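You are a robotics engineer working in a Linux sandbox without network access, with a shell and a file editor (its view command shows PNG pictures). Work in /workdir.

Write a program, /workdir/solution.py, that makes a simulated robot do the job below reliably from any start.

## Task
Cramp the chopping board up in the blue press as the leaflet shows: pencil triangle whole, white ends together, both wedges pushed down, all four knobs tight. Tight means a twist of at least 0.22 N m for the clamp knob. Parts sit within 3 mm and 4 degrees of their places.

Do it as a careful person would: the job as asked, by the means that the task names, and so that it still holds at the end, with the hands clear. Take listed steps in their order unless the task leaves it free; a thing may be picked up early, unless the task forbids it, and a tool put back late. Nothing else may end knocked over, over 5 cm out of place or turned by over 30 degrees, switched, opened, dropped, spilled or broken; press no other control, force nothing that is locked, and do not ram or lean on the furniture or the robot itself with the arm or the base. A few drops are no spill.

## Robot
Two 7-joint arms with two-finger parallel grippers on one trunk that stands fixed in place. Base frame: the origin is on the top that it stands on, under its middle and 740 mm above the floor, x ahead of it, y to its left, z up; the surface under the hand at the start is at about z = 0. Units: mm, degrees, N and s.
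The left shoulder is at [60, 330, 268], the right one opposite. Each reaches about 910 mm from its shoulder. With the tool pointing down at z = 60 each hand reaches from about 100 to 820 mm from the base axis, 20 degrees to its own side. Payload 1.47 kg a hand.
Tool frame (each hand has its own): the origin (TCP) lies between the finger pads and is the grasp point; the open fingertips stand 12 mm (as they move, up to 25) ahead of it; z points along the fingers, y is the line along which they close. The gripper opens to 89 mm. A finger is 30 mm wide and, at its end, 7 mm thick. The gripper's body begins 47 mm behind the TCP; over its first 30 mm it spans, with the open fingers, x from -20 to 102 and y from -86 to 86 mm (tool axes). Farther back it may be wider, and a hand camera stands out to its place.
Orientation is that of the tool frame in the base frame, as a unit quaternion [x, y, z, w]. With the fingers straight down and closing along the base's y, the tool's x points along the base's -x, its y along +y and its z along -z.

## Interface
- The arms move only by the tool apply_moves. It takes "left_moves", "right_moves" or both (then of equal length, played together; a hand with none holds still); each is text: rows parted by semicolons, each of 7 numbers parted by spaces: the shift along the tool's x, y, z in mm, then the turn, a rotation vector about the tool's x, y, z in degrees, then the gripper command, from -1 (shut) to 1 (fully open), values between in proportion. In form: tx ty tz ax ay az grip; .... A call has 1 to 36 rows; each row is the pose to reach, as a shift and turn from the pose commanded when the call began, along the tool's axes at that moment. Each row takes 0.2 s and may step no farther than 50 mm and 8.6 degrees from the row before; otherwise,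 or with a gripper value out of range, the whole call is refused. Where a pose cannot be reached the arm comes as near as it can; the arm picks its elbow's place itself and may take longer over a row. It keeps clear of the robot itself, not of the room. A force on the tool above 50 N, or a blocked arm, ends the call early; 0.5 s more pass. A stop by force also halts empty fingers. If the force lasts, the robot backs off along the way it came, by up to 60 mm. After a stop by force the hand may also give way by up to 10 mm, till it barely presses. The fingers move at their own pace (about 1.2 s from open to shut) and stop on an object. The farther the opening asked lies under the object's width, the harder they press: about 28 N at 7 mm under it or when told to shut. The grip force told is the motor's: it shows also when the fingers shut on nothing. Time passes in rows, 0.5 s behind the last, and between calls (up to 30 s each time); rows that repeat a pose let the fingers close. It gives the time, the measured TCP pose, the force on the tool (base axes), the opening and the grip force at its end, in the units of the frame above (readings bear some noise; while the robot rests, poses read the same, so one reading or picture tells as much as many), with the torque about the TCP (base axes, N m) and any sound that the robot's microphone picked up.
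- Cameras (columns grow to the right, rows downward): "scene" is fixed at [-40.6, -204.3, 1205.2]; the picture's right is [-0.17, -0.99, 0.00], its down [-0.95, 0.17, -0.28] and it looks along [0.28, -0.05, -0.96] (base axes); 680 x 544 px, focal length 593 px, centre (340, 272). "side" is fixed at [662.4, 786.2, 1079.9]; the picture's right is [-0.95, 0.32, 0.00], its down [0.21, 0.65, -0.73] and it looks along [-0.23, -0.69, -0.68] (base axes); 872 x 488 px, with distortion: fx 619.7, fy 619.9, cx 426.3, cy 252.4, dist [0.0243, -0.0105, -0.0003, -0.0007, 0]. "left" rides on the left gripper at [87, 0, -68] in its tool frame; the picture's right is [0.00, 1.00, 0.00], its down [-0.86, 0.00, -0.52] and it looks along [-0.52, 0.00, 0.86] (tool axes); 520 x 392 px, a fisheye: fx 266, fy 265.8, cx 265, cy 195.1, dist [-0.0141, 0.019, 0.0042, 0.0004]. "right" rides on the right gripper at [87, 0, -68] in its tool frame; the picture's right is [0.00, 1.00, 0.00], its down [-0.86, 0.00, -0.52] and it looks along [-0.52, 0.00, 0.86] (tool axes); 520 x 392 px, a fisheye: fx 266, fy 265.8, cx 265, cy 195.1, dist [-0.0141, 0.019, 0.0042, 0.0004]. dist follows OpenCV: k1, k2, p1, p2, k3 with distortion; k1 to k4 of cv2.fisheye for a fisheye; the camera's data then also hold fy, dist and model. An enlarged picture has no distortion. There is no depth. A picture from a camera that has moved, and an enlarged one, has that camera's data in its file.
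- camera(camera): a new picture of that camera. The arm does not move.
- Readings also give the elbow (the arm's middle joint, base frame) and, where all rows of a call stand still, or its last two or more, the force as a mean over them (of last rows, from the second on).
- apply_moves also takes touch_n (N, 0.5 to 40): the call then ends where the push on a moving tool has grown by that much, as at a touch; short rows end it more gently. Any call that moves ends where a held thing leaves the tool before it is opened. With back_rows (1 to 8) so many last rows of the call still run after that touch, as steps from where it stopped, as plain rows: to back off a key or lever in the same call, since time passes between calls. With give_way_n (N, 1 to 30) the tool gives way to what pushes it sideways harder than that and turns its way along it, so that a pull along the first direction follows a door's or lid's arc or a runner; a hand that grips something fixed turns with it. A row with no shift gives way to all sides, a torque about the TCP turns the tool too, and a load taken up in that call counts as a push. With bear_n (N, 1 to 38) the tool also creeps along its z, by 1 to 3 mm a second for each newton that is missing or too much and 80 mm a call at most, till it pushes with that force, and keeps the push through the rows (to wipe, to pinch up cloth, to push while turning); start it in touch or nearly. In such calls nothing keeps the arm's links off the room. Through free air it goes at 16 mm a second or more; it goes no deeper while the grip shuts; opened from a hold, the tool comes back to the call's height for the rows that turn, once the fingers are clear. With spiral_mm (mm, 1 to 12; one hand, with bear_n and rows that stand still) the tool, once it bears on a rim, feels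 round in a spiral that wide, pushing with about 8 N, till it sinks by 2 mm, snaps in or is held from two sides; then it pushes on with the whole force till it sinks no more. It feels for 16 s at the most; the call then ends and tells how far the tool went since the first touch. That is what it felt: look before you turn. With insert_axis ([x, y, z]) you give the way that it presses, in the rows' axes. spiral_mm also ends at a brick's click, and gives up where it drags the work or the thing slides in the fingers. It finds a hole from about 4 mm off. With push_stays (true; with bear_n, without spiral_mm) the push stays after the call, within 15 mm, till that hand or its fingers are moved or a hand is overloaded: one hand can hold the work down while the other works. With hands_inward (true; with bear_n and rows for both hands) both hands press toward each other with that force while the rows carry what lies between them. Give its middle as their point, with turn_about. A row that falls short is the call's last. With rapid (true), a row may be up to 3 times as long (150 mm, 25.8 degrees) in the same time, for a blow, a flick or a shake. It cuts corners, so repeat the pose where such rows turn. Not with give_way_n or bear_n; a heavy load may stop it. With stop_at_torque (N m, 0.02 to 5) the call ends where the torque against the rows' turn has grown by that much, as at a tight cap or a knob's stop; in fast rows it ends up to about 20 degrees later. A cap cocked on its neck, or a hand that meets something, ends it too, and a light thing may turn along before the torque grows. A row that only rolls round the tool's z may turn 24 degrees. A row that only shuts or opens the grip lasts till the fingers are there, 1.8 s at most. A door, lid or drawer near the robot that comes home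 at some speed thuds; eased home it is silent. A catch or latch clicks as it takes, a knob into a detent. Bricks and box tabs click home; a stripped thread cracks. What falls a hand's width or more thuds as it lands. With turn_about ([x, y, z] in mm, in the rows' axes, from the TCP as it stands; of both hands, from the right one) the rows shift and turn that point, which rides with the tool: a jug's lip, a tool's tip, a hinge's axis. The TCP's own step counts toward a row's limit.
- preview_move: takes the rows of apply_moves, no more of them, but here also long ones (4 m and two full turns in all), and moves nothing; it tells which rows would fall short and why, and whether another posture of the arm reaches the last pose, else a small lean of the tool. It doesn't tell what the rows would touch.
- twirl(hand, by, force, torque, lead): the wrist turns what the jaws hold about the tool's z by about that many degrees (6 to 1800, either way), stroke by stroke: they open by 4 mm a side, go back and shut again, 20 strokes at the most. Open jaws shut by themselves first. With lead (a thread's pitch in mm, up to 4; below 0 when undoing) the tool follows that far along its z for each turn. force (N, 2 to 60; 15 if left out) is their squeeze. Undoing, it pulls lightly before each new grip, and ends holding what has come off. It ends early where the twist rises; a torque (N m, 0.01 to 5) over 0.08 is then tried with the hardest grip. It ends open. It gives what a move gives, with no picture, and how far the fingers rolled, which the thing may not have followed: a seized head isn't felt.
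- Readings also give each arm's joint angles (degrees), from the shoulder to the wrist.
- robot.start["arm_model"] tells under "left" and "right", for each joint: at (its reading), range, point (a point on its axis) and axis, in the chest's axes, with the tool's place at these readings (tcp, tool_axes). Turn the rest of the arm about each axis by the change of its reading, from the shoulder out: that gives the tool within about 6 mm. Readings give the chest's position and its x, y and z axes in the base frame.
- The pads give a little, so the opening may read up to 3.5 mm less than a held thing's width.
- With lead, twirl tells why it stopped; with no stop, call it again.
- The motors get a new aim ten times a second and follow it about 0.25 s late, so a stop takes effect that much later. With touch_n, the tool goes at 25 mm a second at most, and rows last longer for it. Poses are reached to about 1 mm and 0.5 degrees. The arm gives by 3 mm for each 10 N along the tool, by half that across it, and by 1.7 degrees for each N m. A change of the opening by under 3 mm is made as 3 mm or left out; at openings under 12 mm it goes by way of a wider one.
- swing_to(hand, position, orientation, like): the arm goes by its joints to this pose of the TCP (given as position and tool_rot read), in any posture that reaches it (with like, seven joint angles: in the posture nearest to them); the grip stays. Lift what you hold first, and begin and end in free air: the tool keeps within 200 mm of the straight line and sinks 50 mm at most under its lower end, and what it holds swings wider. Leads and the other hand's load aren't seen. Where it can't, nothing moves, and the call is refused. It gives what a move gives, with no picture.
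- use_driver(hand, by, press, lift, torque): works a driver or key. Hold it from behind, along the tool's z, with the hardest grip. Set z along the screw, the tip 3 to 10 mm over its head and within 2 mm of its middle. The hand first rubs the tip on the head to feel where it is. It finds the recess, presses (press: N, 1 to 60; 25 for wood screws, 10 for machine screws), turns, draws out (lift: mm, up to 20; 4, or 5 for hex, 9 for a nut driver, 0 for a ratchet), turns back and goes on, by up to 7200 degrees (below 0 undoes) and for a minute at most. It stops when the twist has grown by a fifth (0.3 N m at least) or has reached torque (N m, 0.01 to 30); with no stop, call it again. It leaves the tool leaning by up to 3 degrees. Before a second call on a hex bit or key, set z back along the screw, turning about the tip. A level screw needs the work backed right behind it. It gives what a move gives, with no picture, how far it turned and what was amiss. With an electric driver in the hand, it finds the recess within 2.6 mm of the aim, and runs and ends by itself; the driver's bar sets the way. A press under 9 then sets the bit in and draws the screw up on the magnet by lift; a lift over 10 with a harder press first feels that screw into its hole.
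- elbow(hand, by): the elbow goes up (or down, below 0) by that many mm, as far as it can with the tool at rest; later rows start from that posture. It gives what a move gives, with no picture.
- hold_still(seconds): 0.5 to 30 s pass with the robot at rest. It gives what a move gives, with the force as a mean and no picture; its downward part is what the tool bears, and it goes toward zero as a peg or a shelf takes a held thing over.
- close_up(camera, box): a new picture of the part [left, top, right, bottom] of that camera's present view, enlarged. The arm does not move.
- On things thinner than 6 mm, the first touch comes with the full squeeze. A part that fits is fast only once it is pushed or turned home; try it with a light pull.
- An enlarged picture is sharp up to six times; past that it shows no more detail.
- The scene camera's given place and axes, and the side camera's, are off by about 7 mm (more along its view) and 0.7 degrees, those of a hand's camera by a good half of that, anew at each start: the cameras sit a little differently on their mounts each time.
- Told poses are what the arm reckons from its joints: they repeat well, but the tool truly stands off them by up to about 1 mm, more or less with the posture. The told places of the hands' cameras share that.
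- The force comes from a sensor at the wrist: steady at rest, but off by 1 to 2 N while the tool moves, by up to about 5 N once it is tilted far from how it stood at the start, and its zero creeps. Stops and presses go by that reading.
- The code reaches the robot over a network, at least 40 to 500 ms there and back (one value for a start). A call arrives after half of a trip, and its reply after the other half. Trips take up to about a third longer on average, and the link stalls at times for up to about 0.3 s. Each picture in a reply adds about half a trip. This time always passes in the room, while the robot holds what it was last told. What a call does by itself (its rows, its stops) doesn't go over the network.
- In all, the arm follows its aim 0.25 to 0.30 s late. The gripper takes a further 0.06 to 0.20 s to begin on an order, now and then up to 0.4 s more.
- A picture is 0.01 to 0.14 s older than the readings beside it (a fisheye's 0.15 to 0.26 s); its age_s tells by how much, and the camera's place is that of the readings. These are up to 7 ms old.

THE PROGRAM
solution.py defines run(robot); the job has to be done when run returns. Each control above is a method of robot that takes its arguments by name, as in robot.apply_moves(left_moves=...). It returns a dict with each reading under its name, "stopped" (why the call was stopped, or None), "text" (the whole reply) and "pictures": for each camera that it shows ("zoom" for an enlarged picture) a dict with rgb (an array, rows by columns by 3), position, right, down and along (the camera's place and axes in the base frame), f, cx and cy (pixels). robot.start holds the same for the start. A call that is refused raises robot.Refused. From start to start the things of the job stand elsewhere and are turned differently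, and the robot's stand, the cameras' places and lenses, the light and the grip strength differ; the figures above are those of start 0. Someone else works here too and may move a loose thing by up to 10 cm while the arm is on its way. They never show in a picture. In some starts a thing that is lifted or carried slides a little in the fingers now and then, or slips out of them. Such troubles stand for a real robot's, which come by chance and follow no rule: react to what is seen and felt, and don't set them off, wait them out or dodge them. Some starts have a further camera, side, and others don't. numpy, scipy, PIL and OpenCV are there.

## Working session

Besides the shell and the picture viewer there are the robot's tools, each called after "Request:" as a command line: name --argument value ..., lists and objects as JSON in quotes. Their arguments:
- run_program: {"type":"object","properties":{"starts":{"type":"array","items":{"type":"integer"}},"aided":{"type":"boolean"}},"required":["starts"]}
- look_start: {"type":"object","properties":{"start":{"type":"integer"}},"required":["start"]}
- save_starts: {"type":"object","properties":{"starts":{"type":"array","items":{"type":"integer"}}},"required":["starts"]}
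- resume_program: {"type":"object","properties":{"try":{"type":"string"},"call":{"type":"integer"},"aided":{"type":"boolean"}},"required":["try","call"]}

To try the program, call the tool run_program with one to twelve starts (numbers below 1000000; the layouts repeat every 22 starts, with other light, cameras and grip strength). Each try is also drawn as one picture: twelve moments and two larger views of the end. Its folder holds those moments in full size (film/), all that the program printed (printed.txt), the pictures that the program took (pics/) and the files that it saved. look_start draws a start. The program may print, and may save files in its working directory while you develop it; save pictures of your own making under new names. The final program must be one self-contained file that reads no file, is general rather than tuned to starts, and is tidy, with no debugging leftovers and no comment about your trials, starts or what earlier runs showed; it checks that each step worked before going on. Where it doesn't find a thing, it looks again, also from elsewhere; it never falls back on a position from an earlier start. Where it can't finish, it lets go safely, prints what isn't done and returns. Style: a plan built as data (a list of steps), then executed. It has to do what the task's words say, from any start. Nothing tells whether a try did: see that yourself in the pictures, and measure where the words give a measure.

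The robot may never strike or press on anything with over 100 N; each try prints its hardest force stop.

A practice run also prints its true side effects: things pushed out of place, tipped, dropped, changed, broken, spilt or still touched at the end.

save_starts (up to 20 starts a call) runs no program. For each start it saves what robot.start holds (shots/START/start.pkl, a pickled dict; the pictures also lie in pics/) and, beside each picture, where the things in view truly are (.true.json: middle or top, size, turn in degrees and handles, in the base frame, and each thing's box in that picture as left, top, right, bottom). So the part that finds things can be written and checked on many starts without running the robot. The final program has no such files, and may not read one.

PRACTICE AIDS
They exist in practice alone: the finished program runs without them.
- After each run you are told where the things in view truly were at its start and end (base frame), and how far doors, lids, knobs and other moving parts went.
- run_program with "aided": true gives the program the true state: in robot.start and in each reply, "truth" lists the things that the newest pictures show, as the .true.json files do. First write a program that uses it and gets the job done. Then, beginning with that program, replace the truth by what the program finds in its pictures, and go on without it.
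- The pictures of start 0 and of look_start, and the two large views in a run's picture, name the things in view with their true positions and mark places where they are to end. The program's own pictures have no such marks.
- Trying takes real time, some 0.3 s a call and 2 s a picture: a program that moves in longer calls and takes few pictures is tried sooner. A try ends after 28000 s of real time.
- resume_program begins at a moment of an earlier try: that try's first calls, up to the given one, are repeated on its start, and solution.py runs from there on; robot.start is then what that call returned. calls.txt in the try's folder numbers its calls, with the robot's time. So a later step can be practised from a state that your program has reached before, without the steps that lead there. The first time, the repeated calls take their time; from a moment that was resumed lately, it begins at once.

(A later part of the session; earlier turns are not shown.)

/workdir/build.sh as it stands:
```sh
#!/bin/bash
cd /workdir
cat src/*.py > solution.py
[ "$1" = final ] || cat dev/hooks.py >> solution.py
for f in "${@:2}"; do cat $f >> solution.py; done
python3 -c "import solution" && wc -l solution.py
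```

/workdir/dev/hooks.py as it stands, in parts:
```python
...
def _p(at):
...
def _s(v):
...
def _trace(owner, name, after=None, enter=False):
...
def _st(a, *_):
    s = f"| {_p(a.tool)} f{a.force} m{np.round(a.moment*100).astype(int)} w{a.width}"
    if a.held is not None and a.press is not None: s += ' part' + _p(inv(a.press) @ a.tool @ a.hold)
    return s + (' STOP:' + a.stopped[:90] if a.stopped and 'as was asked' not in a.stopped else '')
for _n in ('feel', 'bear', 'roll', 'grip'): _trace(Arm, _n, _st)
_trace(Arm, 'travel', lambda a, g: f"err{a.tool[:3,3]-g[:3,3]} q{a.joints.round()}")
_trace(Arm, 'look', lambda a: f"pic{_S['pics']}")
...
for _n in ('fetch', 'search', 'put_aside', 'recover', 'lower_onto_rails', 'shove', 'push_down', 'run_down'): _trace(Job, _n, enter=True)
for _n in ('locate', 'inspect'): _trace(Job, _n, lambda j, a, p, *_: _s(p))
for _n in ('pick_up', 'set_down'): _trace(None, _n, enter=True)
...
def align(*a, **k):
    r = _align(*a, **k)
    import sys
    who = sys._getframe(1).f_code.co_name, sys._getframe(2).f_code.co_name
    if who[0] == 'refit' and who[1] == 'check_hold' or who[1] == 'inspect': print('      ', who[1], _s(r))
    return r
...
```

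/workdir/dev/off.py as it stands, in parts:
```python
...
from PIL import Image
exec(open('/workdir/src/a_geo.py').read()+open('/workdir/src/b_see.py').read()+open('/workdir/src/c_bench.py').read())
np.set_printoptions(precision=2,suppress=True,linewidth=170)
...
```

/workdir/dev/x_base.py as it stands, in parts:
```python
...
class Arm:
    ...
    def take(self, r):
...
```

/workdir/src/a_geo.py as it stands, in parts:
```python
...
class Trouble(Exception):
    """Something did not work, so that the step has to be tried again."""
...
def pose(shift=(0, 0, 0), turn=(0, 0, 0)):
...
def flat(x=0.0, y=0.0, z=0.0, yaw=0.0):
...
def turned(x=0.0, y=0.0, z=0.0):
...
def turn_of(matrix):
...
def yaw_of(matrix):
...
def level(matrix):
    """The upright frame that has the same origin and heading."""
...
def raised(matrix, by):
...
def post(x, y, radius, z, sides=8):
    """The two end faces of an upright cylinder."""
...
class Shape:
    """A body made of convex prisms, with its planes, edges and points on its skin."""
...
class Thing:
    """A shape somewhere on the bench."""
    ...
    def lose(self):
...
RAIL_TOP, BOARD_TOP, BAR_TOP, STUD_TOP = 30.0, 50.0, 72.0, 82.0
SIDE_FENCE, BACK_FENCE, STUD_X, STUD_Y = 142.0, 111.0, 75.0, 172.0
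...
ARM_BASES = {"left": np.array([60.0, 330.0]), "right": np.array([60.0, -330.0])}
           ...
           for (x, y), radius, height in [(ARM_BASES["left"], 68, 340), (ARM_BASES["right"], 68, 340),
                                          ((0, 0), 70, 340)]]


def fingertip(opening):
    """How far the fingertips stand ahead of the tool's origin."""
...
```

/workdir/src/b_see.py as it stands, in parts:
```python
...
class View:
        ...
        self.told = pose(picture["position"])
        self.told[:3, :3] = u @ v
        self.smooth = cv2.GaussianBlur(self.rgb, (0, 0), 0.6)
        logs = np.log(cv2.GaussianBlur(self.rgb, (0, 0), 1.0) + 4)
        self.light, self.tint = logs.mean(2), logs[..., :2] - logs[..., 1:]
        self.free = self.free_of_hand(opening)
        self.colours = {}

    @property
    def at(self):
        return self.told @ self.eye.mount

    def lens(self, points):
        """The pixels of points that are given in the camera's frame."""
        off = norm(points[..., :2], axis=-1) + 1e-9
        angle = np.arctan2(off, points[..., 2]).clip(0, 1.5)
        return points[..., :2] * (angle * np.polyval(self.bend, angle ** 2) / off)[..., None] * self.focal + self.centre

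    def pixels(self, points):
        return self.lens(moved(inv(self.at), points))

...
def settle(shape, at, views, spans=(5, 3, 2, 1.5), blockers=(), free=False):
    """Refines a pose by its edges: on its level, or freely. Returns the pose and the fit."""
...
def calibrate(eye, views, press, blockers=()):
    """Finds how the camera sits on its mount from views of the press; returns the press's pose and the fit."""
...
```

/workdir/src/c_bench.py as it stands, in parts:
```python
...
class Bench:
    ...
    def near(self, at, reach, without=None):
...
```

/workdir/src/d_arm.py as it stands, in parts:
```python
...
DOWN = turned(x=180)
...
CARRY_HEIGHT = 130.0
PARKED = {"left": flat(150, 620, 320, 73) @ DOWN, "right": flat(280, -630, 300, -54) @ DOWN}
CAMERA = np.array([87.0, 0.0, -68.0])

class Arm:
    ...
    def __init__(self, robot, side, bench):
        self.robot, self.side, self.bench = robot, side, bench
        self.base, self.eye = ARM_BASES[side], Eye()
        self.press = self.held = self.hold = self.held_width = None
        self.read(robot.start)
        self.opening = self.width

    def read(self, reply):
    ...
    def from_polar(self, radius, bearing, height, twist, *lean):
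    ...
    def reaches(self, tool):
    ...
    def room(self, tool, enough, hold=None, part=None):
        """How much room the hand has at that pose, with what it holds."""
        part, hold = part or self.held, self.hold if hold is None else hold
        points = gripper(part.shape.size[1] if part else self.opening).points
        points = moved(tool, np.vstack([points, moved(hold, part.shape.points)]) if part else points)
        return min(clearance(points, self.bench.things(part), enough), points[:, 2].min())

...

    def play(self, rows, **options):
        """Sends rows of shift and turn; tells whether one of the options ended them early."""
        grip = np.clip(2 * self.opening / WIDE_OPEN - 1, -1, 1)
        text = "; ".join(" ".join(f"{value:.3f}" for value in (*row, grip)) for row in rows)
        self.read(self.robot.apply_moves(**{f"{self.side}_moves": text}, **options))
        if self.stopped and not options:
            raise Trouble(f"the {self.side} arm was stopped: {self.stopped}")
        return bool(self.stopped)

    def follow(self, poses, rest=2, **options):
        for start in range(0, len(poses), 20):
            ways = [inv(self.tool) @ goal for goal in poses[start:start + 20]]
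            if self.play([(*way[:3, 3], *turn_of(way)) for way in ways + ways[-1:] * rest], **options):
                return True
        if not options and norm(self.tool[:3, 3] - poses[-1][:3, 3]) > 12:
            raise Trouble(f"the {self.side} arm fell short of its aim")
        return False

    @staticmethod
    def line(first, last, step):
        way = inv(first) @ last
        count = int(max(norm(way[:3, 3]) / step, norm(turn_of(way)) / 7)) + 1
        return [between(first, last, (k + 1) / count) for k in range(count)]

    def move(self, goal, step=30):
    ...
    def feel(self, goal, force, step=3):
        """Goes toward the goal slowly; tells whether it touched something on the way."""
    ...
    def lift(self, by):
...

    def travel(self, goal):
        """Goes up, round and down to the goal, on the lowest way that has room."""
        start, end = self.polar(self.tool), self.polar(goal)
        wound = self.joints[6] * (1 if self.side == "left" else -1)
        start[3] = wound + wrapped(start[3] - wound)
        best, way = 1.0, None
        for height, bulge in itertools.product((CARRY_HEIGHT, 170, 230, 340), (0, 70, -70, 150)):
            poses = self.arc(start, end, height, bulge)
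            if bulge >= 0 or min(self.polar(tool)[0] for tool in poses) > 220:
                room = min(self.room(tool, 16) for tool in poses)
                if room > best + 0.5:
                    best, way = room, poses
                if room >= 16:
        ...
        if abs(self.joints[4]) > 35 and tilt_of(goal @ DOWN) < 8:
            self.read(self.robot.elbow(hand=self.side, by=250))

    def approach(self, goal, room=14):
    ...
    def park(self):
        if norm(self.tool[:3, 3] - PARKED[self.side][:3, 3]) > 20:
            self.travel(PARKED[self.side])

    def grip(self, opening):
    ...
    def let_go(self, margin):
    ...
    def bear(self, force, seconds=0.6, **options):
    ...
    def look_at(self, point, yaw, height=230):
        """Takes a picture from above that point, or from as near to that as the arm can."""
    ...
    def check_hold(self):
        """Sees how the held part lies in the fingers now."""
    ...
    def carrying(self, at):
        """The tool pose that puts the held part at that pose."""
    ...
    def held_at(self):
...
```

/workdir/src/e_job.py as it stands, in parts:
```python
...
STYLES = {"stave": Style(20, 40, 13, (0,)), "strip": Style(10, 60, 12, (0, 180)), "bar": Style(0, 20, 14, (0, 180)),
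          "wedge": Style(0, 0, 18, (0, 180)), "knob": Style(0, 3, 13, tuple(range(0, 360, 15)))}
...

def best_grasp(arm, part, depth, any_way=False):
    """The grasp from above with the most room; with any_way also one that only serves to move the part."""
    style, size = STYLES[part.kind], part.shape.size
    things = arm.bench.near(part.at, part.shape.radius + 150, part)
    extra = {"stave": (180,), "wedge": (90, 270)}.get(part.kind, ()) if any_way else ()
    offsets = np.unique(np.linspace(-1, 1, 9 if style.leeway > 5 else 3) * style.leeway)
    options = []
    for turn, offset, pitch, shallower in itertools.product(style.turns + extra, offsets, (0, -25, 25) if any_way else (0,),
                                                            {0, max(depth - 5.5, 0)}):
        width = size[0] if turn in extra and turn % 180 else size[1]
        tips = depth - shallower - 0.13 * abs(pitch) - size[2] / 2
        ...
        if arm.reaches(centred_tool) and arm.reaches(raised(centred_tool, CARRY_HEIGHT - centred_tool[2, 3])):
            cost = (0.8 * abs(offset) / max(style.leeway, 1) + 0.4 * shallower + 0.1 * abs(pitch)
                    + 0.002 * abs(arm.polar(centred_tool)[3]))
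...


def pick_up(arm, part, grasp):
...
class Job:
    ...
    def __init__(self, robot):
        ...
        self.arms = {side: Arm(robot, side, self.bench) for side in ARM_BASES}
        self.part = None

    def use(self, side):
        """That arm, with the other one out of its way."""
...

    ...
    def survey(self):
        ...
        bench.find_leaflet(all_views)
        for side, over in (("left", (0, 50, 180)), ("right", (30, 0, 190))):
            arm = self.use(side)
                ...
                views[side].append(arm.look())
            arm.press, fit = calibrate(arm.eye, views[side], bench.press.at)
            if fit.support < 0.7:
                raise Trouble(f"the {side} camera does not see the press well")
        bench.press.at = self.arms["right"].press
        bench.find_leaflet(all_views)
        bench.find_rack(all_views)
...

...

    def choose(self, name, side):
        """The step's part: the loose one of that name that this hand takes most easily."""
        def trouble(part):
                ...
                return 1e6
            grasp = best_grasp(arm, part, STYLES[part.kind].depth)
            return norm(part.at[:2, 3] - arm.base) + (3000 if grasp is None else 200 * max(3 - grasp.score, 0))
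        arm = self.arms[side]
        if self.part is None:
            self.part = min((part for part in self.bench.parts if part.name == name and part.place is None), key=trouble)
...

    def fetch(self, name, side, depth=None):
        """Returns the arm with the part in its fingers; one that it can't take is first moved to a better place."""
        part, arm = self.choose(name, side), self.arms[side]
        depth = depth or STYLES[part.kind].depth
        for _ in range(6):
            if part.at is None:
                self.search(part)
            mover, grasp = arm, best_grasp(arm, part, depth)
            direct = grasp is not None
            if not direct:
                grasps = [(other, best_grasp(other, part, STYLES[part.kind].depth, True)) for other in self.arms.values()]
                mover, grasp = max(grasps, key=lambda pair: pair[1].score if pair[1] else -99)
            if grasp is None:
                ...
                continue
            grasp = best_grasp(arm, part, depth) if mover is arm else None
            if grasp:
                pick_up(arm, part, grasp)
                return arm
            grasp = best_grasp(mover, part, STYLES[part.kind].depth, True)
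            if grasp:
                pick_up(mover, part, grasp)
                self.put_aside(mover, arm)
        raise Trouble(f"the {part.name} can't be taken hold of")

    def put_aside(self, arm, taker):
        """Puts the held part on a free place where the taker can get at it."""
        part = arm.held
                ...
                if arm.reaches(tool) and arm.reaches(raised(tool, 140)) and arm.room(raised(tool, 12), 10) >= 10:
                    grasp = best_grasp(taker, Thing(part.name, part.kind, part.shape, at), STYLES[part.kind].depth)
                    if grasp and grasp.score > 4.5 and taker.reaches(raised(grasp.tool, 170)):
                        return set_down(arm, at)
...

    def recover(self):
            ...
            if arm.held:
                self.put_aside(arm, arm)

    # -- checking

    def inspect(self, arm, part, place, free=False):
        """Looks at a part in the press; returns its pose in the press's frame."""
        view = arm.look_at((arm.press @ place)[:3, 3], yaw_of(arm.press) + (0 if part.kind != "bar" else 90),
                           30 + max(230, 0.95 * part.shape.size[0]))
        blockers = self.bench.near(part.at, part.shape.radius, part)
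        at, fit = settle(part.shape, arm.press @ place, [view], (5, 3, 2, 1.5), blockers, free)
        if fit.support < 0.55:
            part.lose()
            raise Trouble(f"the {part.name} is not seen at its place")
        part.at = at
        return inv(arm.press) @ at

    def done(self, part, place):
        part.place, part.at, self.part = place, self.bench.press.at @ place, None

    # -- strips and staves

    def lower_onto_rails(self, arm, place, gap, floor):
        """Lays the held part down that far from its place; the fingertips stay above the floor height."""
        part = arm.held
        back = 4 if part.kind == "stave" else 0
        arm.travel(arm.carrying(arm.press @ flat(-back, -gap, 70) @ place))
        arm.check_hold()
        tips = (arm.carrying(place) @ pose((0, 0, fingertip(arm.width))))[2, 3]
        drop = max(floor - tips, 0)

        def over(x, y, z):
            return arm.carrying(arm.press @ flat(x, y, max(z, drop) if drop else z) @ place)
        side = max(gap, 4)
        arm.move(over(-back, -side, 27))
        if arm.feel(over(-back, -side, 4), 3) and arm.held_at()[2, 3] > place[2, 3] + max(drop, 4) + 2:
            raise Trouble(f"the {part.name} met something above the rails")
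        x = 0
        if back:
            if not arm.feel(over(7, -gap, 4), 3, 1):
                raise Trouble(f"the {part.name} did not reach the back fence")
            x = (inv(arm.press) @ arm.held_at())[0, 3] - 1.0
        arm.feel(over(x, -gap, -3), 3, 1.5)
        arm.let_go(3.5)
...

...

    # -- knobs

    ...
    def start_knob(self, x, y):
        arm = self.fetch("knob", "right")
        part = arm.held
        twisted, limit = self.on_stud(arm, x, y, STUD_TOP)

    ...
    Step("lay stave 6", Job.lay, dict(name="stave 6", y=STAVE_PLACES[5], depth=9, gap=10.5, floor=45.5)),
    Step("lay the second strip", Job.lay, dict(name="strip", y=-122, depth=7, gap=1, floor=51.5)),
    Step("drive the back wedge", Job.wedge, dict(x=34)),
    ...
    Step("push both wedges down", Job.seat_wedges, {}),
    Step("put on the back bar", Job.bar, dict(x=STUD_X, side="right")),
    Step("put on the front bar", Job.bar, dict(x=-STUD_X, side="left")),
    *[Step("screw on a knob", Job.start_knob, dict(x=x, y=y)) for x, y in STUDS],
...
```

```bash
cd /workdir; python3 - <<'EOF'
from PIL import Image
a=Image.open('runs/014_start0/pics/037_scene.png').resize((952,762));b=Image.open('runs/013_start4/pics/262_right.png').resize((1010,762))
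M=Image.new('RGB',(1962,762));M.paste(a,(0,0));M.paste(b,(952,0));M.save('v/m.png')
EOF
grep -v '^$' runs/010_start0/printed.txt | cut -c1-220 | grep -n "left\|right" | sed -n 1,30p; sed -n '/^def run/,$p' dev/e6.py
```

```text
1: t=324.8 right p=[ 301.  -620.8  299.5] err=[ 1.  -0.8 -0.5] rot=[ 0.26 -0.02  0.25] f=[-0.3 -0.1  0.3] m=[ 0.01 -0.05 -0.01] w=89.0 gf=0.0 q=[ 34.8 -53.7 -56.8 121.1 -42.3  94.2  48.7] stop=None pics=[]
2: t=327.8 left p=[300.4 299.8 299.5] err=[ 0.4 -0.2 -0.5] rot=[0.08 0.24 0.32] f=[0.1 0.2 0. ] m=[-0.04  0.03  0.01] w=89.0 gf=0.0 q=[ 10.5 -47.7  -2.2 143.5  -1.7  84.5 -80.5] stop=None pics=[]
3: t=331.2 left p=[297.2 190.5 169.9] err=[ 0.2 -0.5 -0.1] rot=[ 0.11 -0.12  0.05] f=[ 0.   0.4 -0.2] m=[-0.07  0.02  0.01] w=43.5 gf=0.0 q=[ -5.5 -43.5  34.3 157.7  25.7  62.8   6.5] stop=None pics=[]
4: t=332.5 left p=[297.4 190.5  58.1] err=[ 0.4 -0.5 -0.1] rot=[0.12 0.11 0.05] f=[-0.4 -0.1  0.2] m=[ 0.   -0.04  0.01] w=43.5 gf=0.1 q=[ -8.1 -22.7  45.4 166.3  29.5  33.9   7.9] stop=None pics=[]
5: t=334.3 left p=[297.3 190.2  33.4] err=[ 0.3 -0.8  0.2] rot=[ 0.11 -0.12  0.05] f=[ 0.1  0.4 -0.3] m=[-0.07  0.03  0.02] w=43.5 gf=0.0 q=[-11.1 -15.2  48.9 167.3  27.1  25.3  10. ] stop=None pics=[]
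6:    ["left joints allow a turn about the tool's z of: [200.0, -110.0]"]
7:grip t=336.2 left p=[297.2 190.3  33.4] err=[ 0.2 -0.7  0.2] rot=[ 0.11 -0.12  0.05] f=[0.2 0.4 0. ] m=[-0.07 -0.14  0.01] w=28.2 gf=27.9 q=[-11.  -15.2  48.9 167.3  27.2  25.3   9.9] stop=None pics=[]
8: t=338.0 left p=[296.8 190.9 170.1] err=[-0.2 -0.1  0.1] rot=[ 0.11 -0.12  0.05] f=[ 0.1  0.4 -1.7] m=[-0.07  0.03  0.01] w=28.2 gf=27.8 q=[ -5.5 -43.6  34.3 157.7  25.8  63.    6.4] stop=None pics=[]
9: t=341.7 left p=[ 189.9 -270.4  170.2] err=[0.1 0.6 0.2] rot=[0.16 0.   0.08] f=[ 0.2  0.6 -1.9] m=[-0.09  0.04  0.01] w=28.2 gf=27.9 q=[ 40.   43.8  55.1  82.2 -36.5  73.    8.3] stop=None pics=[]
10: t=344.1 left p=[ 190.  -270.6  123.1] err=[0.2 0.4 0.1] rot=[0.16 0.   0.08] f=[ 0.4  0.4 -1.5] m=[-0.06  0.07  0.02] w=28.2 gf=27.6 q=[ 40.5  46.5  52.6  85.6 -38.6  67.4   9.7] stop=None pics=[]
11: t=346.6 left p=[ 190.4 -271.4   89.5] err=[ 0.6 -0.4 -0.5] rot=[ 0.16  0.   -0.  ] f=[-0.3  0.2 -1.9] m=[-0.05  0.01 -0.02] w=28.2 gf=28.2 q=[ 40.6  49.5  51.7  86.8 -41.5  64.4  11.1] stop=None pics=[]
12:    ["left joints allow a turn about the tool's z of: [20.0, -210.0]"]
13: t=364.3 left p=[ 190.7 -271.7   81.3] err=[ 0.9 -0.7 -8.7] rot=[-0.41  0.08 -0.  ] f=[-1.  6.  8.] m=[-0.06  0.02 -0.06] w=28.2 gf=27.9 q=[ 41.4  49.   49.5  87.9 -40.4  61.8  10.5] stop=None pics=[]
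14:    ["left joints allow a turn about the tool's z of: [20.0, -210.0]", 'the left tool went since the first touch: [0.2, 0.1, -1.7]']
15:grip t=365.9 left p=[ 190.5 -271.7   81.2] err=[-0.2  0.  -0.1] rot=[-0.41  0.08  0.16] f=[ 0.   0.2 -0.2] m=[-0.03  0.02  0.01] w=40.3 gf=0.1 q=[ 41.5  49.   49.5  87.9 -40.3  61.9  10.6] stop=None pics=[]
16: t=367.5 left p=[ 190.5 -271.7  177.2] err=[-0.2  0.  -4.1] rot=[-0.41  0.08 -0.  ] f=[-0.1  0.  -0.2] m=[-0.01  0.    0.01] w=40.3 gf=0.1 q=[ 40.9  42.1  53.   82.2 -34.1  72.2   7. ] stop=None pics=[]
17: t=371.2 left p=[298.6 300.6 291.9] err=[-1.4  0.6 -8.1] rot=[-0.57 -0.08 -0.08] f=[ 0.   0.2 -0.4] m=[-0.04  0.    0.01] w=40.3 gf=0.0 q=[ -2.  -49.    5.7 145.2   4.9  83.5 -88.9] stop=None pics=[]
18: t=374.2 right p=[ 487.2 -820.5  169.5] err=[ 2.2  0.5 -0.5] rot=[ 0.11  0.01 -0.04] f=[-0.2  0.   0.2] m=[ 0.   -0.04 -0.01] w=44.5 gf=0.0 q=[ 93.  -67.4 -98.2  66.4 -66.   92.  -27.8] stop=None pics=[]
19: t=375.6 right p=[ 486.5 -820.4   57.3] err=[ 1.5  0.6 -0.9] rot=[ 0.11  0.12 -0.04] f=[-0.4  0.   0.1] m=[-0.01 -0.06 -0.01] w=44.5 gf=0.0 q=[  90.8  -75.1 -103.9   73.5  -71.5   81.5  -24.9] stop=None pics=[]
20: t=377.2 right p=[ 486.8 -820.4   32.8] err=[ 1.8  0.6 -0.4] rot=[ 0.11  0.12 -0.04] f=[-0.1 -0.1  0. ] m=[ 0.   -0.03 -0.01] w=44.5 gf=0.1 q=[  91.   -76.9 -105.4   73.7  -72.7   79.4  -24.7] stop=None pics=[]
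21:    ["right joints allow a turn about the tool's z of: [220.0, -150.0]"]
22:grip t=378.6 right p=[ 486.8 -820.5   32.9] err=[ 1.8  0.5 -0.3] rot=[ 0.11  0.01 -0.04] f=[ 0.  -0.7  0.4] m=[ 0.02 -0.04 -0.04] w=28.2 gf=27.5 q=[  91.   -76.9 -105.4   73.7  -72.8   79.4  -24.6] stop=None pics=[]
23: t=380.4 right p=[ 486.9 -820.4  169.7] err=[ 1.9  0.6 -0.3] rot=[ 0.11  0.01 -0.04] f=[ 0.2 -0.1 -1.4] m=[0.01 0.02 0.  ] w=28.2 gf=28.5 q=[ 93.  -66.7 -99.1  66.6 -65.   91.4 -28. ] stop=None pics=[]
24: t=383.9 right p=[ 339.7 -271.   170.3] err=[-0.1  0.   0.3] rot=[ 0.08 -0.24  0.32] f=[-0.5 -0.3 -1.3] m=[ 0.04 -0.08 -0.02] w=28.2 gf=27.6 q=[ 57.  -45.2 -42.3 155.4 -31.8  64.8 128.7] stop=None pics=[]
25: t=385.6 right p=[ 339.6 -270.7  123.3] err=[-0.2  0.3  0.3] rot=[ 0.16 -0.16  0.4 ] f=[-0.2 -0.1 -1.5] m=[ 0.01 -0.04 -0.01] w=28.2 gf=28.2 q=[ 57.5 -39.5 -47.9 159.9 -35.3  54.4 128.9] stop=None pics=[]
26: t=388.1 right p=[ 340.1 -270.8   90.1] err=[0.3 0.2 0.1] rot=[ 0.08 -0.08  0.32] f=[-0.4  0.2 -1.5] m=[-0.04 -0.07 -0.01] w=28.2 gf=27.6 q=[ 58.6 -32.7 -52.2 162.2 -36.7  45.4 128.5] stop=None pics=[]
27:    ["right joints allow a turn about the tool's z of: [120.0, -330.0]"]
28: t=405.8 right p=[ 339.8 -273.6   80.8] err=[ 0.  -2.6 -9.2] rot=[0.65 0.   0.65] f=[-2.6  4.2 12.7] m=[ 0.05  0.05 -0.55] w=28.2 gf=27.5 q=[ 54.7 -28.7 -49.6 163.3 -32.8  40.9 124.1] stop=None pics=[]
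29:    ["right joints allow a turn about the tool's z of: [70.0, -330.0]", 'the right tool went since the first touch: [-0.7, -2.9, -2.3]']
30:grip t=408.0 right p=[ 339.7 -273.6   80.7] err=[-0.1  0.  -0.1] rot=[0.65 0.   0.65] f=[-0.2  0.   0.3] m=[-0.01 -0.04  0.  ] w=40.3 gf=0.1 q=[ 54.6 -28.6 -49.4 163.3 -32.7  40.9 124.1] stop=None pics=[]
def run(robot):
    L, R = Arm(robot, 'left'), Arm(robot, 'right')
    R.go([300,-620,300],-60)
    L.go([300,300,300],-90)
    pick(L,(297,191),-2,28,8)
    L.go(P(0,-75,170),-90);L.go(P(0,-75,123),hold=3);L.pic()
    L.go(P(0,-75,90),touch_n=3,step=4);L.pic()
    r=L.go(hold=2,bear_n=8,spiral_mm=6);L.pic()
    grip(L,40);L.go(L.p+[0,0,100],hold=2);L.pic();L.go([300,300,300],-90)
    pick(R,(485,-821),6,28,8)
    R.go(P(0,75,170),-90);R.go(P(0,75,123),hold=3);R.pic()
    R.go(P(0,75,90),touch_n=3,step=4);R.pic()
    r=R.go(hold=2,bear_n=8,spiral_mm=6);R.pic()
    grip(R,40);R.go(R.p+[0,0,100],hold=2);R.pic()
    for c,(u,v) in zip([(425,-747),(531,-565)],[(172,75),(172,-75)]):
        pick(R,c,-45,35,17)
        R.pic([165,130,365,330])
        R.go(P(u,v,170),-90);R.go(P(u,v,82+17+24.7+6),hold=3);R.pic()
        R.go(P(u,v,82+17+24.7-10),touch_n=3,step=3)
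        R.go(hold=2,bear_n=8,spiral_mm=4);R.pic()
        for k in range(3):
            r=robot.twirl(hand='right',by=1800,force=15,torque=0.3,lead=1.25);R.take(r);R.show('twirl');print(r['text'].split('chest axes')[-1][:900]);print([l for l in r['text'].split('\n') if not l.startswith(('left_', 'right_', 'chest', 'time'))], [k for k in r])
            R.pic()
            if r['stopped']: break
        R.__init__(type('X',(),dict(start=r))(),'right');R.robot=robot;R.w=50
        R.go(R.p+[0,0,60],hold=2);R.pic()
    print('\n'*3000)
```

View /workdir/v/m.png

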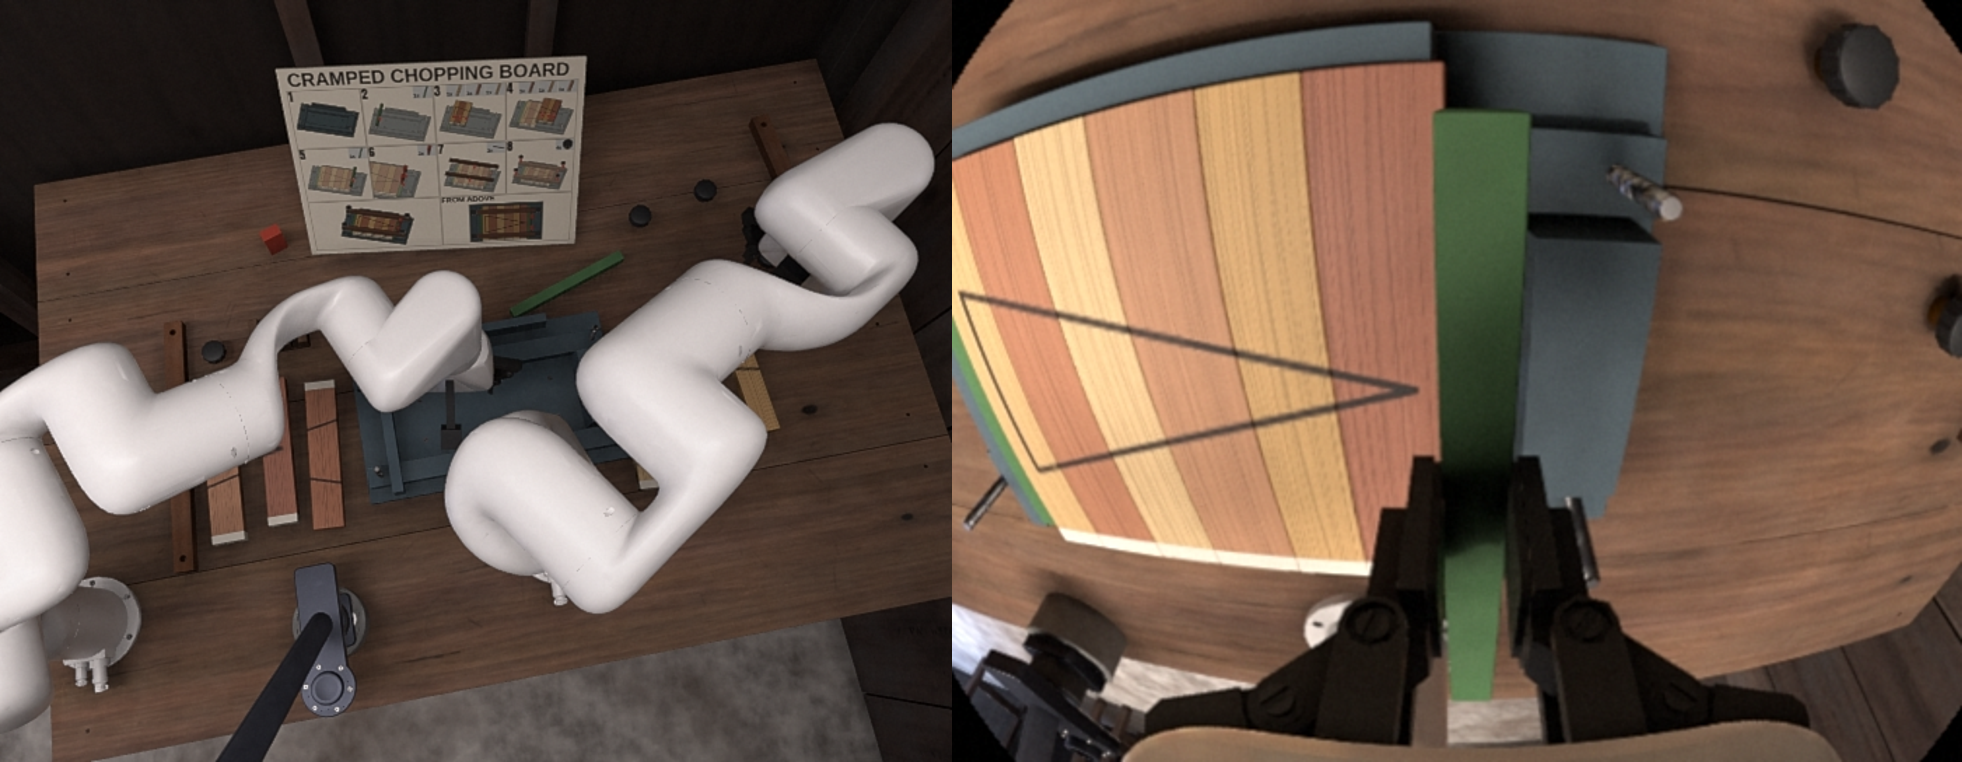

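```bash
cd /workdir
python3 - <<'EOF'
def sub(p,*pairs):
    s=open(p).read()
    for a,b in pairs:
        assert s.count(a)==1,(p,a,s.count(a))
        s=s.replace(a,b)
    open(p,'w').write(s)
sub('src/a_geo.py',('''                                          ((0, 0), 70, 340)]]
''','''                                          ((0, 0), 70, 340)]]
SHOULDERS = {side: Thing("shoulder", "robot", Shape([post(0, 0, 120, (170, 600), 12)], 200), flat(*base))
             for side, base in ARM_BASES.items()}
'''))
sub('src/d_arm.py',
('''PARKED = {"left": flat(150, 620, 320, 73) @ DOWN, "right": flat(280, -630, 300, -54) @ DOWN}
''','''PARKING_BEARINGS = {"left": 105.0, "right": -55.0}
'''),
('''        self.press = self.held = self.hold = self.held_width = None
''','''        self.handed = 1 if side == "right" else -1
        self.other_shoulder = SHOULDERS["left" if side == "right" else "right"]
        self.held = self.hold = self.held_width = None
'''),
("self.bench.things(part), enough)","self.bench.things(part) + [self.other_shoulder], enough)"),
('''        self.read(self.robot.apply_moves(**{f"{self.side}_moves": text}, **options))
''','''        self.order(self.robot.apply_moves, **{f"{self.side}_moves": text}, **options)
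'''),
('''    def play(self, rows''','''    def order(self, control, **details):
        try:
            self.read(control(**details))
        except self.robot.Refused as refusal:
            raise Trouble(f"the {self.side} arm refused a move: {refusal}") from refusal

    def play(self, rows'''),
('''            ways = [inv(self.tool) @ goal for goal in poses[start:start + 20]]
            if self.play([(*way[:3, 3], *turn_of(way)) for way in ways + ways[-1:] * rest], **options):
                return True
        if not options and norm(self.tool[:3, 3] - poses[-1][:3, 3]) > 12:
            raise Trouble(f"the {self.side} arm fell short of its aim")
        return False
''','''            ways = [inv(self.tool) @ goal for goal in poses[start:start + 20]]
            if self.play([(*way[:3, 3], *turn_of(way)) for way in self.line(np.eye(4), ways[0], 48, 8.4) + ways[1:]
                          + ways[-1:] * rest], **options):
                return True
            short = inv(self.tool) @ poses[start + len(ways) - 1]
            if not options and (norm(short[:3, 3]) > 15 or norm(turn_of(short)) > 6):
                raise Trouble(f"the {self.side} arm fell short of its aim")
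        return False
'''),
('''    def line(first, last, step):
        way = inv(first) @ last
        count = int(max(norm(way[:3, 3]) / step, norm(turn_of(way)) / 7)) + 1
''','''    def line(first, last, step, turn=7.5):
        way = inv(first) @ last
        count = int(max(norm(way[:3, 3]) / step, norm(turn_of(way)) / turn)) + 1
'''),
('''        wound = self.joints[6] * (1 if self.side == "left" else -1)
''','''        wound = -self.handed * self.joints[6]
'''),
('''            self.read(self.robot.elbow(hand=self.side, by=250))
''','''            self.order(self.robot.elbow, hand=self.side, by=250)
'''),
('''        if norm(self.tool[:3, 3] - PARKED[self.side][:3, 3]) > 20:
            self.travel(PARKED[self.side])
''','''        """Goes out of the way, and there back to the plain posture with the elbow up."""
        bearing = PARKING_BEARINGS[self.side]
        parked = self.from_polar(420, bearing, 360, 0, 0, 0)
        if norm(self.tool[:3, 3] - parked[:3, 3]) > 20:
            self.travel(parked)
        if abs(self.joints[2]) > 30:
            self.order(self.robot.swing_to, hand=self.side, position=parked[:3, 3].tolist(),
                       orientation=Rotation.from_matrix(parked[:3, :3]).as_quat().tolist(),
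                       like=[self.handed * bearing, -10, 0, 110, 0, 80, 0])
'''))
sub('src/e_job.py',
("def best_grasp(arm, part, depth, any_way=False):","def best_grasp(arm, part, depth=None, pitch=0, any_way=False):"),
('''    things = arm.bench.near(part.at, part.shape.radius + 150, part)
''','''    depth, pitches = depth or style.depth, (0, -25, 25) if any_way else (pitch,)
    things = arm.bench.near(part.at, part.shape.radius + 150, part) + [arm.other_shoulder]
'''),
('''    for turn, offset, pitch, shallower in itertools.product(style.turns + extra, offsets, (0, -25, 25) if any_way else (0,),
                                                            {0, max(depth - 5.5, 0)}):
''','''    for turn, offset, pitch, shallower in itertools.product(style.turns + extra, offsets, pitches, {0, depth - 5.5}):
'''),
("0.4 * shallower + 0.1 * abs(pitch)","0.4 * shallower + 0.1 * abs(pitch) * any_way"),
('''        for side, over in (("left", (0, 50, 180)), ("right", (30, 0, 190))):''','''        for side, over in (("left", (50, 130, 200)), ("right", (30, 0, 190))):'''),
('''            arm.press, fit = calibrate(''','''            bench.press.at, fit = calibrate('''),
('''        bench.press.at = self.arms["right"].press
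''',''),
('''    def choose(self, name, side):
        """The step's part: the loose one of that name that this hand takes most easily."""''','''    def choose(self, name, grasping):
        """The step's part: the loose one of that name that is easiest to take."""'''),
('''            grasp = best_grasp(arm, part, STYLES[part.kind].depth)
            return norm(part.at[:2, 3] - arm.base) + (3000 if grasp is None else 200 * max(3 - grasp.score, 0))
        arm = self.arms[side]
''','''            grasp = best_grasp(self.arm, part, **grasping)
            return norm(part.at[:2, 3] - self.arm.base) + (3000 if grasp is None else 200 * max(3 - grasp.score, 0))
'''),
('''        self.part = None

    def use''','''        self.arm, self.part = self.arms["right"], None

    def use'''),
('''    def fetch(self, name, side, depth=None):
        """Returns the arm with the part in its fingers; one that it can't take is first moved to a better place."""
        part, arm = self.choose(name, side), self.arms[side]
        depth = depth or STYLES[part.kind].depth
''','''    def fetch(self, name, **grasping):
        """Takes a part up in the right hand; one that it can't take is first moved to a better place."""
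        part, arm = self.choose(name, grasping), self.arm
        if abs(arm.joints[2]) > 70:
            arm.park()
'''),
('''            mover, grasp = arm, best_grasp(arm, part, depth)
            direct = grasp is not None
            if not direct:
                grasps = [(other, best_grasp(other, part, STYLES[part.kind].depth, True)) for other in self.arms.values()]
''','''            mover, grasp = arm, best_grasp(arm, part, **grasping)
            if grasp is None:
                grasps = [(other, best_grasp(other, part, any_way=True)) for other in self.arms.values()]
'''),
('''            grasp = best_grasp(arm, part, depth) if mover is arm else None
            if grasp:
                pick_up(arm, part, grasp)
                return arm
            grasp = best_grasp(mover, part, STYLES[part.kind].depth, True)
            if grasp:
                pick_up(mover, part, grasp)
                self.put_aside(mover, arm)
''','''            grasp = best_grasp(arm, part, **grasping) if mover is arm else None
            if grasp:
                pick_up(arm, part, grasp)
                return part
            grasp = best_grasp(mover, part, any_way=True)
            if grasp:
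                pick_up(mover, part, grasp)
                self.put_aside(mover, **grasping)
'''),
('''    def put_aside(self, arm, taker):
        """Puts the held part on a free place where the taker can get at it."""''','''    def put_aside(self, arm, **grasping):
        """Puts the held part on a free place where the right hand can get at it."""'''),
('''                    grasp = best_grasp(taker, Thing(part.name, part.kind, part.shape, at), STYLES[part.kind].depth)
                    if grasp and grasp.score > 4.5 and taker.reaches(raised(grasp.tool, 170)):''','''                    grasp = best_grasp(self.arm, Thing(part.name, part.kind, part.shape, at), **grasping)
                    if grasp and grasp.score > 4.5 and self.arm.reaches(raised(grasp.tool, 170)):'''),
("self.put_aside(arm, arm)","self.put_aside(arm)"),
)
s=open('src/e_job.py').read()
i=s.index("    # -- checking");j=s.index("    # -- knobs")
new='''    # -- checking

    def in_press(self, at):
        return inv(self.press) @ at

    def inspect(self, part, place):
        """Looks at a part in the press; returns how it lies in the frame of its place."""
        at = self.press @ place
        view = self.arm.look_at(at[:3, 3], yaw_of(at) + 90, max(260, 0.8 * part.shape.size[0]))
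        blockers = self.bench.near(at, part.shape.radius, part)
        fits = [settle(part.shape, at @ flat(y=y), [view], (4, 3, 2, 1.5), blockers) for y in (0, -4, -9)]
        part.at, fit = max(fits, key=lambda found: found[1].support)
        if fit.support < 0.6:
            part.lose()
            raise Trouble(f"the {part.name} is not seen at its place")
        return inv(at) @ part.at

    def done(self, part, place):
        part.place, part.at, self.part = place, self.press @ place, None

    # -- strips and staves

    def lower_onto_rails(self, place, gap, floor):
        """Lays the held part down that far from its place; the fingertips stay above the floor height."""
        arm, part = self.arm, self.arm.held
        back = 4 if part.kind == "stave" else 0
        arm.travel(arm.carrying(self.press @ flat(-back, -gap, 70) @ place))
        arm.check_hold()
        drop = floor - (arm.carrying(place) @ pose((0, 0, fingertip(arm.width))))[2, 3]

        def over(x, y, z):
            return arm.carrying(self.press @ flat(x, y, max(z, drop)) @ place)
        arm.move(over(-back, -max(gap, 4), 27))
        if arm.feel(over(-back, -max(gap, 4), 4), 3) and arm.held_at()[2, 3] > place[2, 3] + max(drop, 4) + 2:
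            raise Trouble(f"the {part.name} met something above the rails")
        if back and not arm.feel(over(7, -gap, 4), 3, 1):
            raise Trouble(f"the {part.name} did not reach the back fence")
        arm.feel(over(self.in_press(arm.held_at())[0, 3] - 1 if back else 0, -gap, -3), 3, 1.5)
        arm.let_go(3.5)
        arm.lift(45)

    def shove(self, part, place, gap, x):
        """Pushes the part toward the side fence with one fingertip, from that gap to its place."""
        arm, face = self.arm, place[1, 3] - part.shape.size[1] / 2
        start, depth = face - gap - 2.5, place[2, 3] + part.shape.size[2] / 2 - 5
        arm.opening = 80
        finger = turned(x=12) @ DOWN @ pose((0, -arm.opening / 2, -fingertip(arm.opening)))

        def tip_at(y, z):
            return self.press @ flat(x, y, z) @ finger
        arm.travel(tip_at(start, 100), 0)
        arm.move(tip_at(start, 66))
        arm.grip(arm.opening)
        if arm.feel(tip_at(start, depth), 4) and (arm.tool @ inv(finger))[2, 3] > depth + 2:
            raise Trouble(f"the finger did not get behind the {part.name}")
        arm.feel(tip_at(face + 5, depth), 5, 2)
        reached = self.in_press(arm.tool @ inv(finger))[1, 3]
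        part.at = self.press @ flat(y=reached - face) @ place
        arm.follow([tip_at(reached - 2, depth + up) for up in (2, 20, 45)])
        return face - reached

    def lay(self, name, y, depth, gap, floor=0, shoves=(0,)):
        part = self.fetch(name, depth=depth)
        place = flat(0, y, RAIL_TOP + part.shape.size[2] / 2)
        self.lower_onto_rails(place, gap, floor)
        for _ in range(2):
            for x in shoves:
                self.shove(part, place, max(gap, 10), x)
            off = self.inspect(part, place)
            if abs(off[0, 3]) < 2.5 and abs(off[1, 3]) < 2.2 and abs(yaw_of(off)) < 1.5:
                return self.done(part, place)
        raise Trouble(f"the {part.name} does not lie at its place")

    # -- wedges

    def push_down(self, wedge, place):
        """Presses on the wedge with shut fingers; returns how far it then stands above its place."""
        arm, top = self.arm, self.press @ place @ flat(z=30)
        tool = level(top) @ DOWN @ pose((0, 0, -fingertip(0)))
        arm.opening = 0
        arm.travel(raised(tool, 45))
        arm.grip(0)
        if not arm.feel(raised(tool, -6), 3):
            wedge.lose()
            raise Trouble("the wedge is not felt at its place")
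        arm.bear(32, 3)
        arm.lift(16)
        arm.feel(raised(tool, -8), 2, 1.5)
        height = arm.tool[2, 3] - tool[2, 3]
        arm.lift(30)
        return height

    def wedge(self, x):
        arm, part = self.arm, self.fetch("wedge")
        place = flat(x, -134, 21, -90) @ turned(y=np.degrees(np.arctan(5 / 60))) @ flat(z=30)

        def over(height, y=0):
            return arm.carrying(self.press @ flat(y=y) @ place @ flat(z=height))
        arm.travel(over(55))
        arm.check_hold()
        for y in (0, -1.5, 1.5, -3, 3):
            arm.move(over(35, y))
            arm.feel(over(-2, y), 5, 2)
            if arm.held_at()[2, 3] < place[2, 3] + 22:
                break
        else:
            raise Trouble("the wedge does not enter the gap")
        arm.bear(12, 1.6)
        arm.let_go(10)
        arm.lift(40)
        if self.push_down(part, place) > 3:
            raise Trouble("the wedge does not go down")
        self.done(part, place)

    def seat_wedges(self):
        for wedge in [part for part in self.bench.parts if part.kind == "wedge"]:
            if self.push_down(wedge, wedge.place) > 3:
                raise Trouble("a wedge does not go down")

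    # -- bars

    def bar(self, x, pitch):
        arm, part = self.arm, self.fetch("bar", pitch=pitch)
        place = flat(x, 0, (BOARD_TOP + BAR_TOP) / 2, -90)

        def over(height, dx=0, dy=0):
            return arm.carrying(self.press @ flat(dx, dy, height) @ place)
        arm.travel(over(65))
        for dx, dy in ((0, 0), (0, 2), (0, -2), (1.5, 0), (-1.5, 0), (0, 4), (0, -4)):
            arm.move(over(42, dx, dy))
            arm.feel(over(-4, dx, dy), 5, 2.5)
            if arm.held_at()[2, 3] < place[2, 3] + 3:
                break
        else:
            raise Trouble("the bar does not go over the studs")
        arm.let_go(10)
        arm.lift(50)
        if norm(self.inspect(part, place)[:2, 3]) > 4:
            raise Trouble("the bar does not lie at its place")
        self.done(part, place)

'''
s=s[:i]+new+s[j:]
s=s.replace("arm.press","self.press")
s=s.replace('''        arm = self.fetch("knob", "right")
        part = arm.held
''','''        arm, part = self.arm, self.fetch("knob")
''')
s=s.replace('''    def use(self, side):''','''    @property
    def press(self):
        return self.bench.press.at

    def use(self, side):''')
s=s.replace('depth=7, gap=1, floor=51.5))','depth=6.5, gap=1, floor=51, shoves=(76, -76)))')
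s=s.replace('x=STUD_X, side="right"','x=STUD_X, pitch=0').replace('x=-STUD_X, side="left"','x=-STUD_X, pitch=25')
open('src/e_job.py','w').write(s)
sub('src/d_arm.py',("    def travel(self, goal):","    def travel(self, goal, lowest=CARRY_HEIGHT):"),("itertools.product((CARRY_HEIGHT, 170","itertools.product((lowest, 170"))
sub('dev/hooks.py',("if a.held is not None and a.press is not None: s += ' part' + _p(inv(a.press) @ a.tool @ a.hold)","if a.held is not None: s += ' part' + _p(inv(a.bench.press.at) @ a.tool @ a.hold)"),
("lambda a, g: f\"err","lambda a, g, *_: f\"err"),
("for _n in ('locate', 'inspect'): _trace(Job, _n, lambda j, a, p, *_: _s(p))","_trace(Job, 'locate', lambda j, a, p, *_: _s(p)); _trace(Job, 'inspect')"),
("who[1] == 'inspect'","'inspect' in who"))
EOF
cat > dev/sub.py <<'EOF'
def sub(p,*pairs):
    s=open(p).read()
    for a,b in pairs:
        assert s.count(a)==1,(p,a,s.count(a))
        s=s.replace(a,b)
    open(p,'w').write(s)
EOF
./build.sh dev; python3 mont.py v/m.png 2 1 shots/*/pics/*side.png 2>&1 >/dev/null; python3 mont.py v/m.png 2 0.9 $(ls shots/*/pics/*side.png | head -2)
```

```text
1518 solution.py
```

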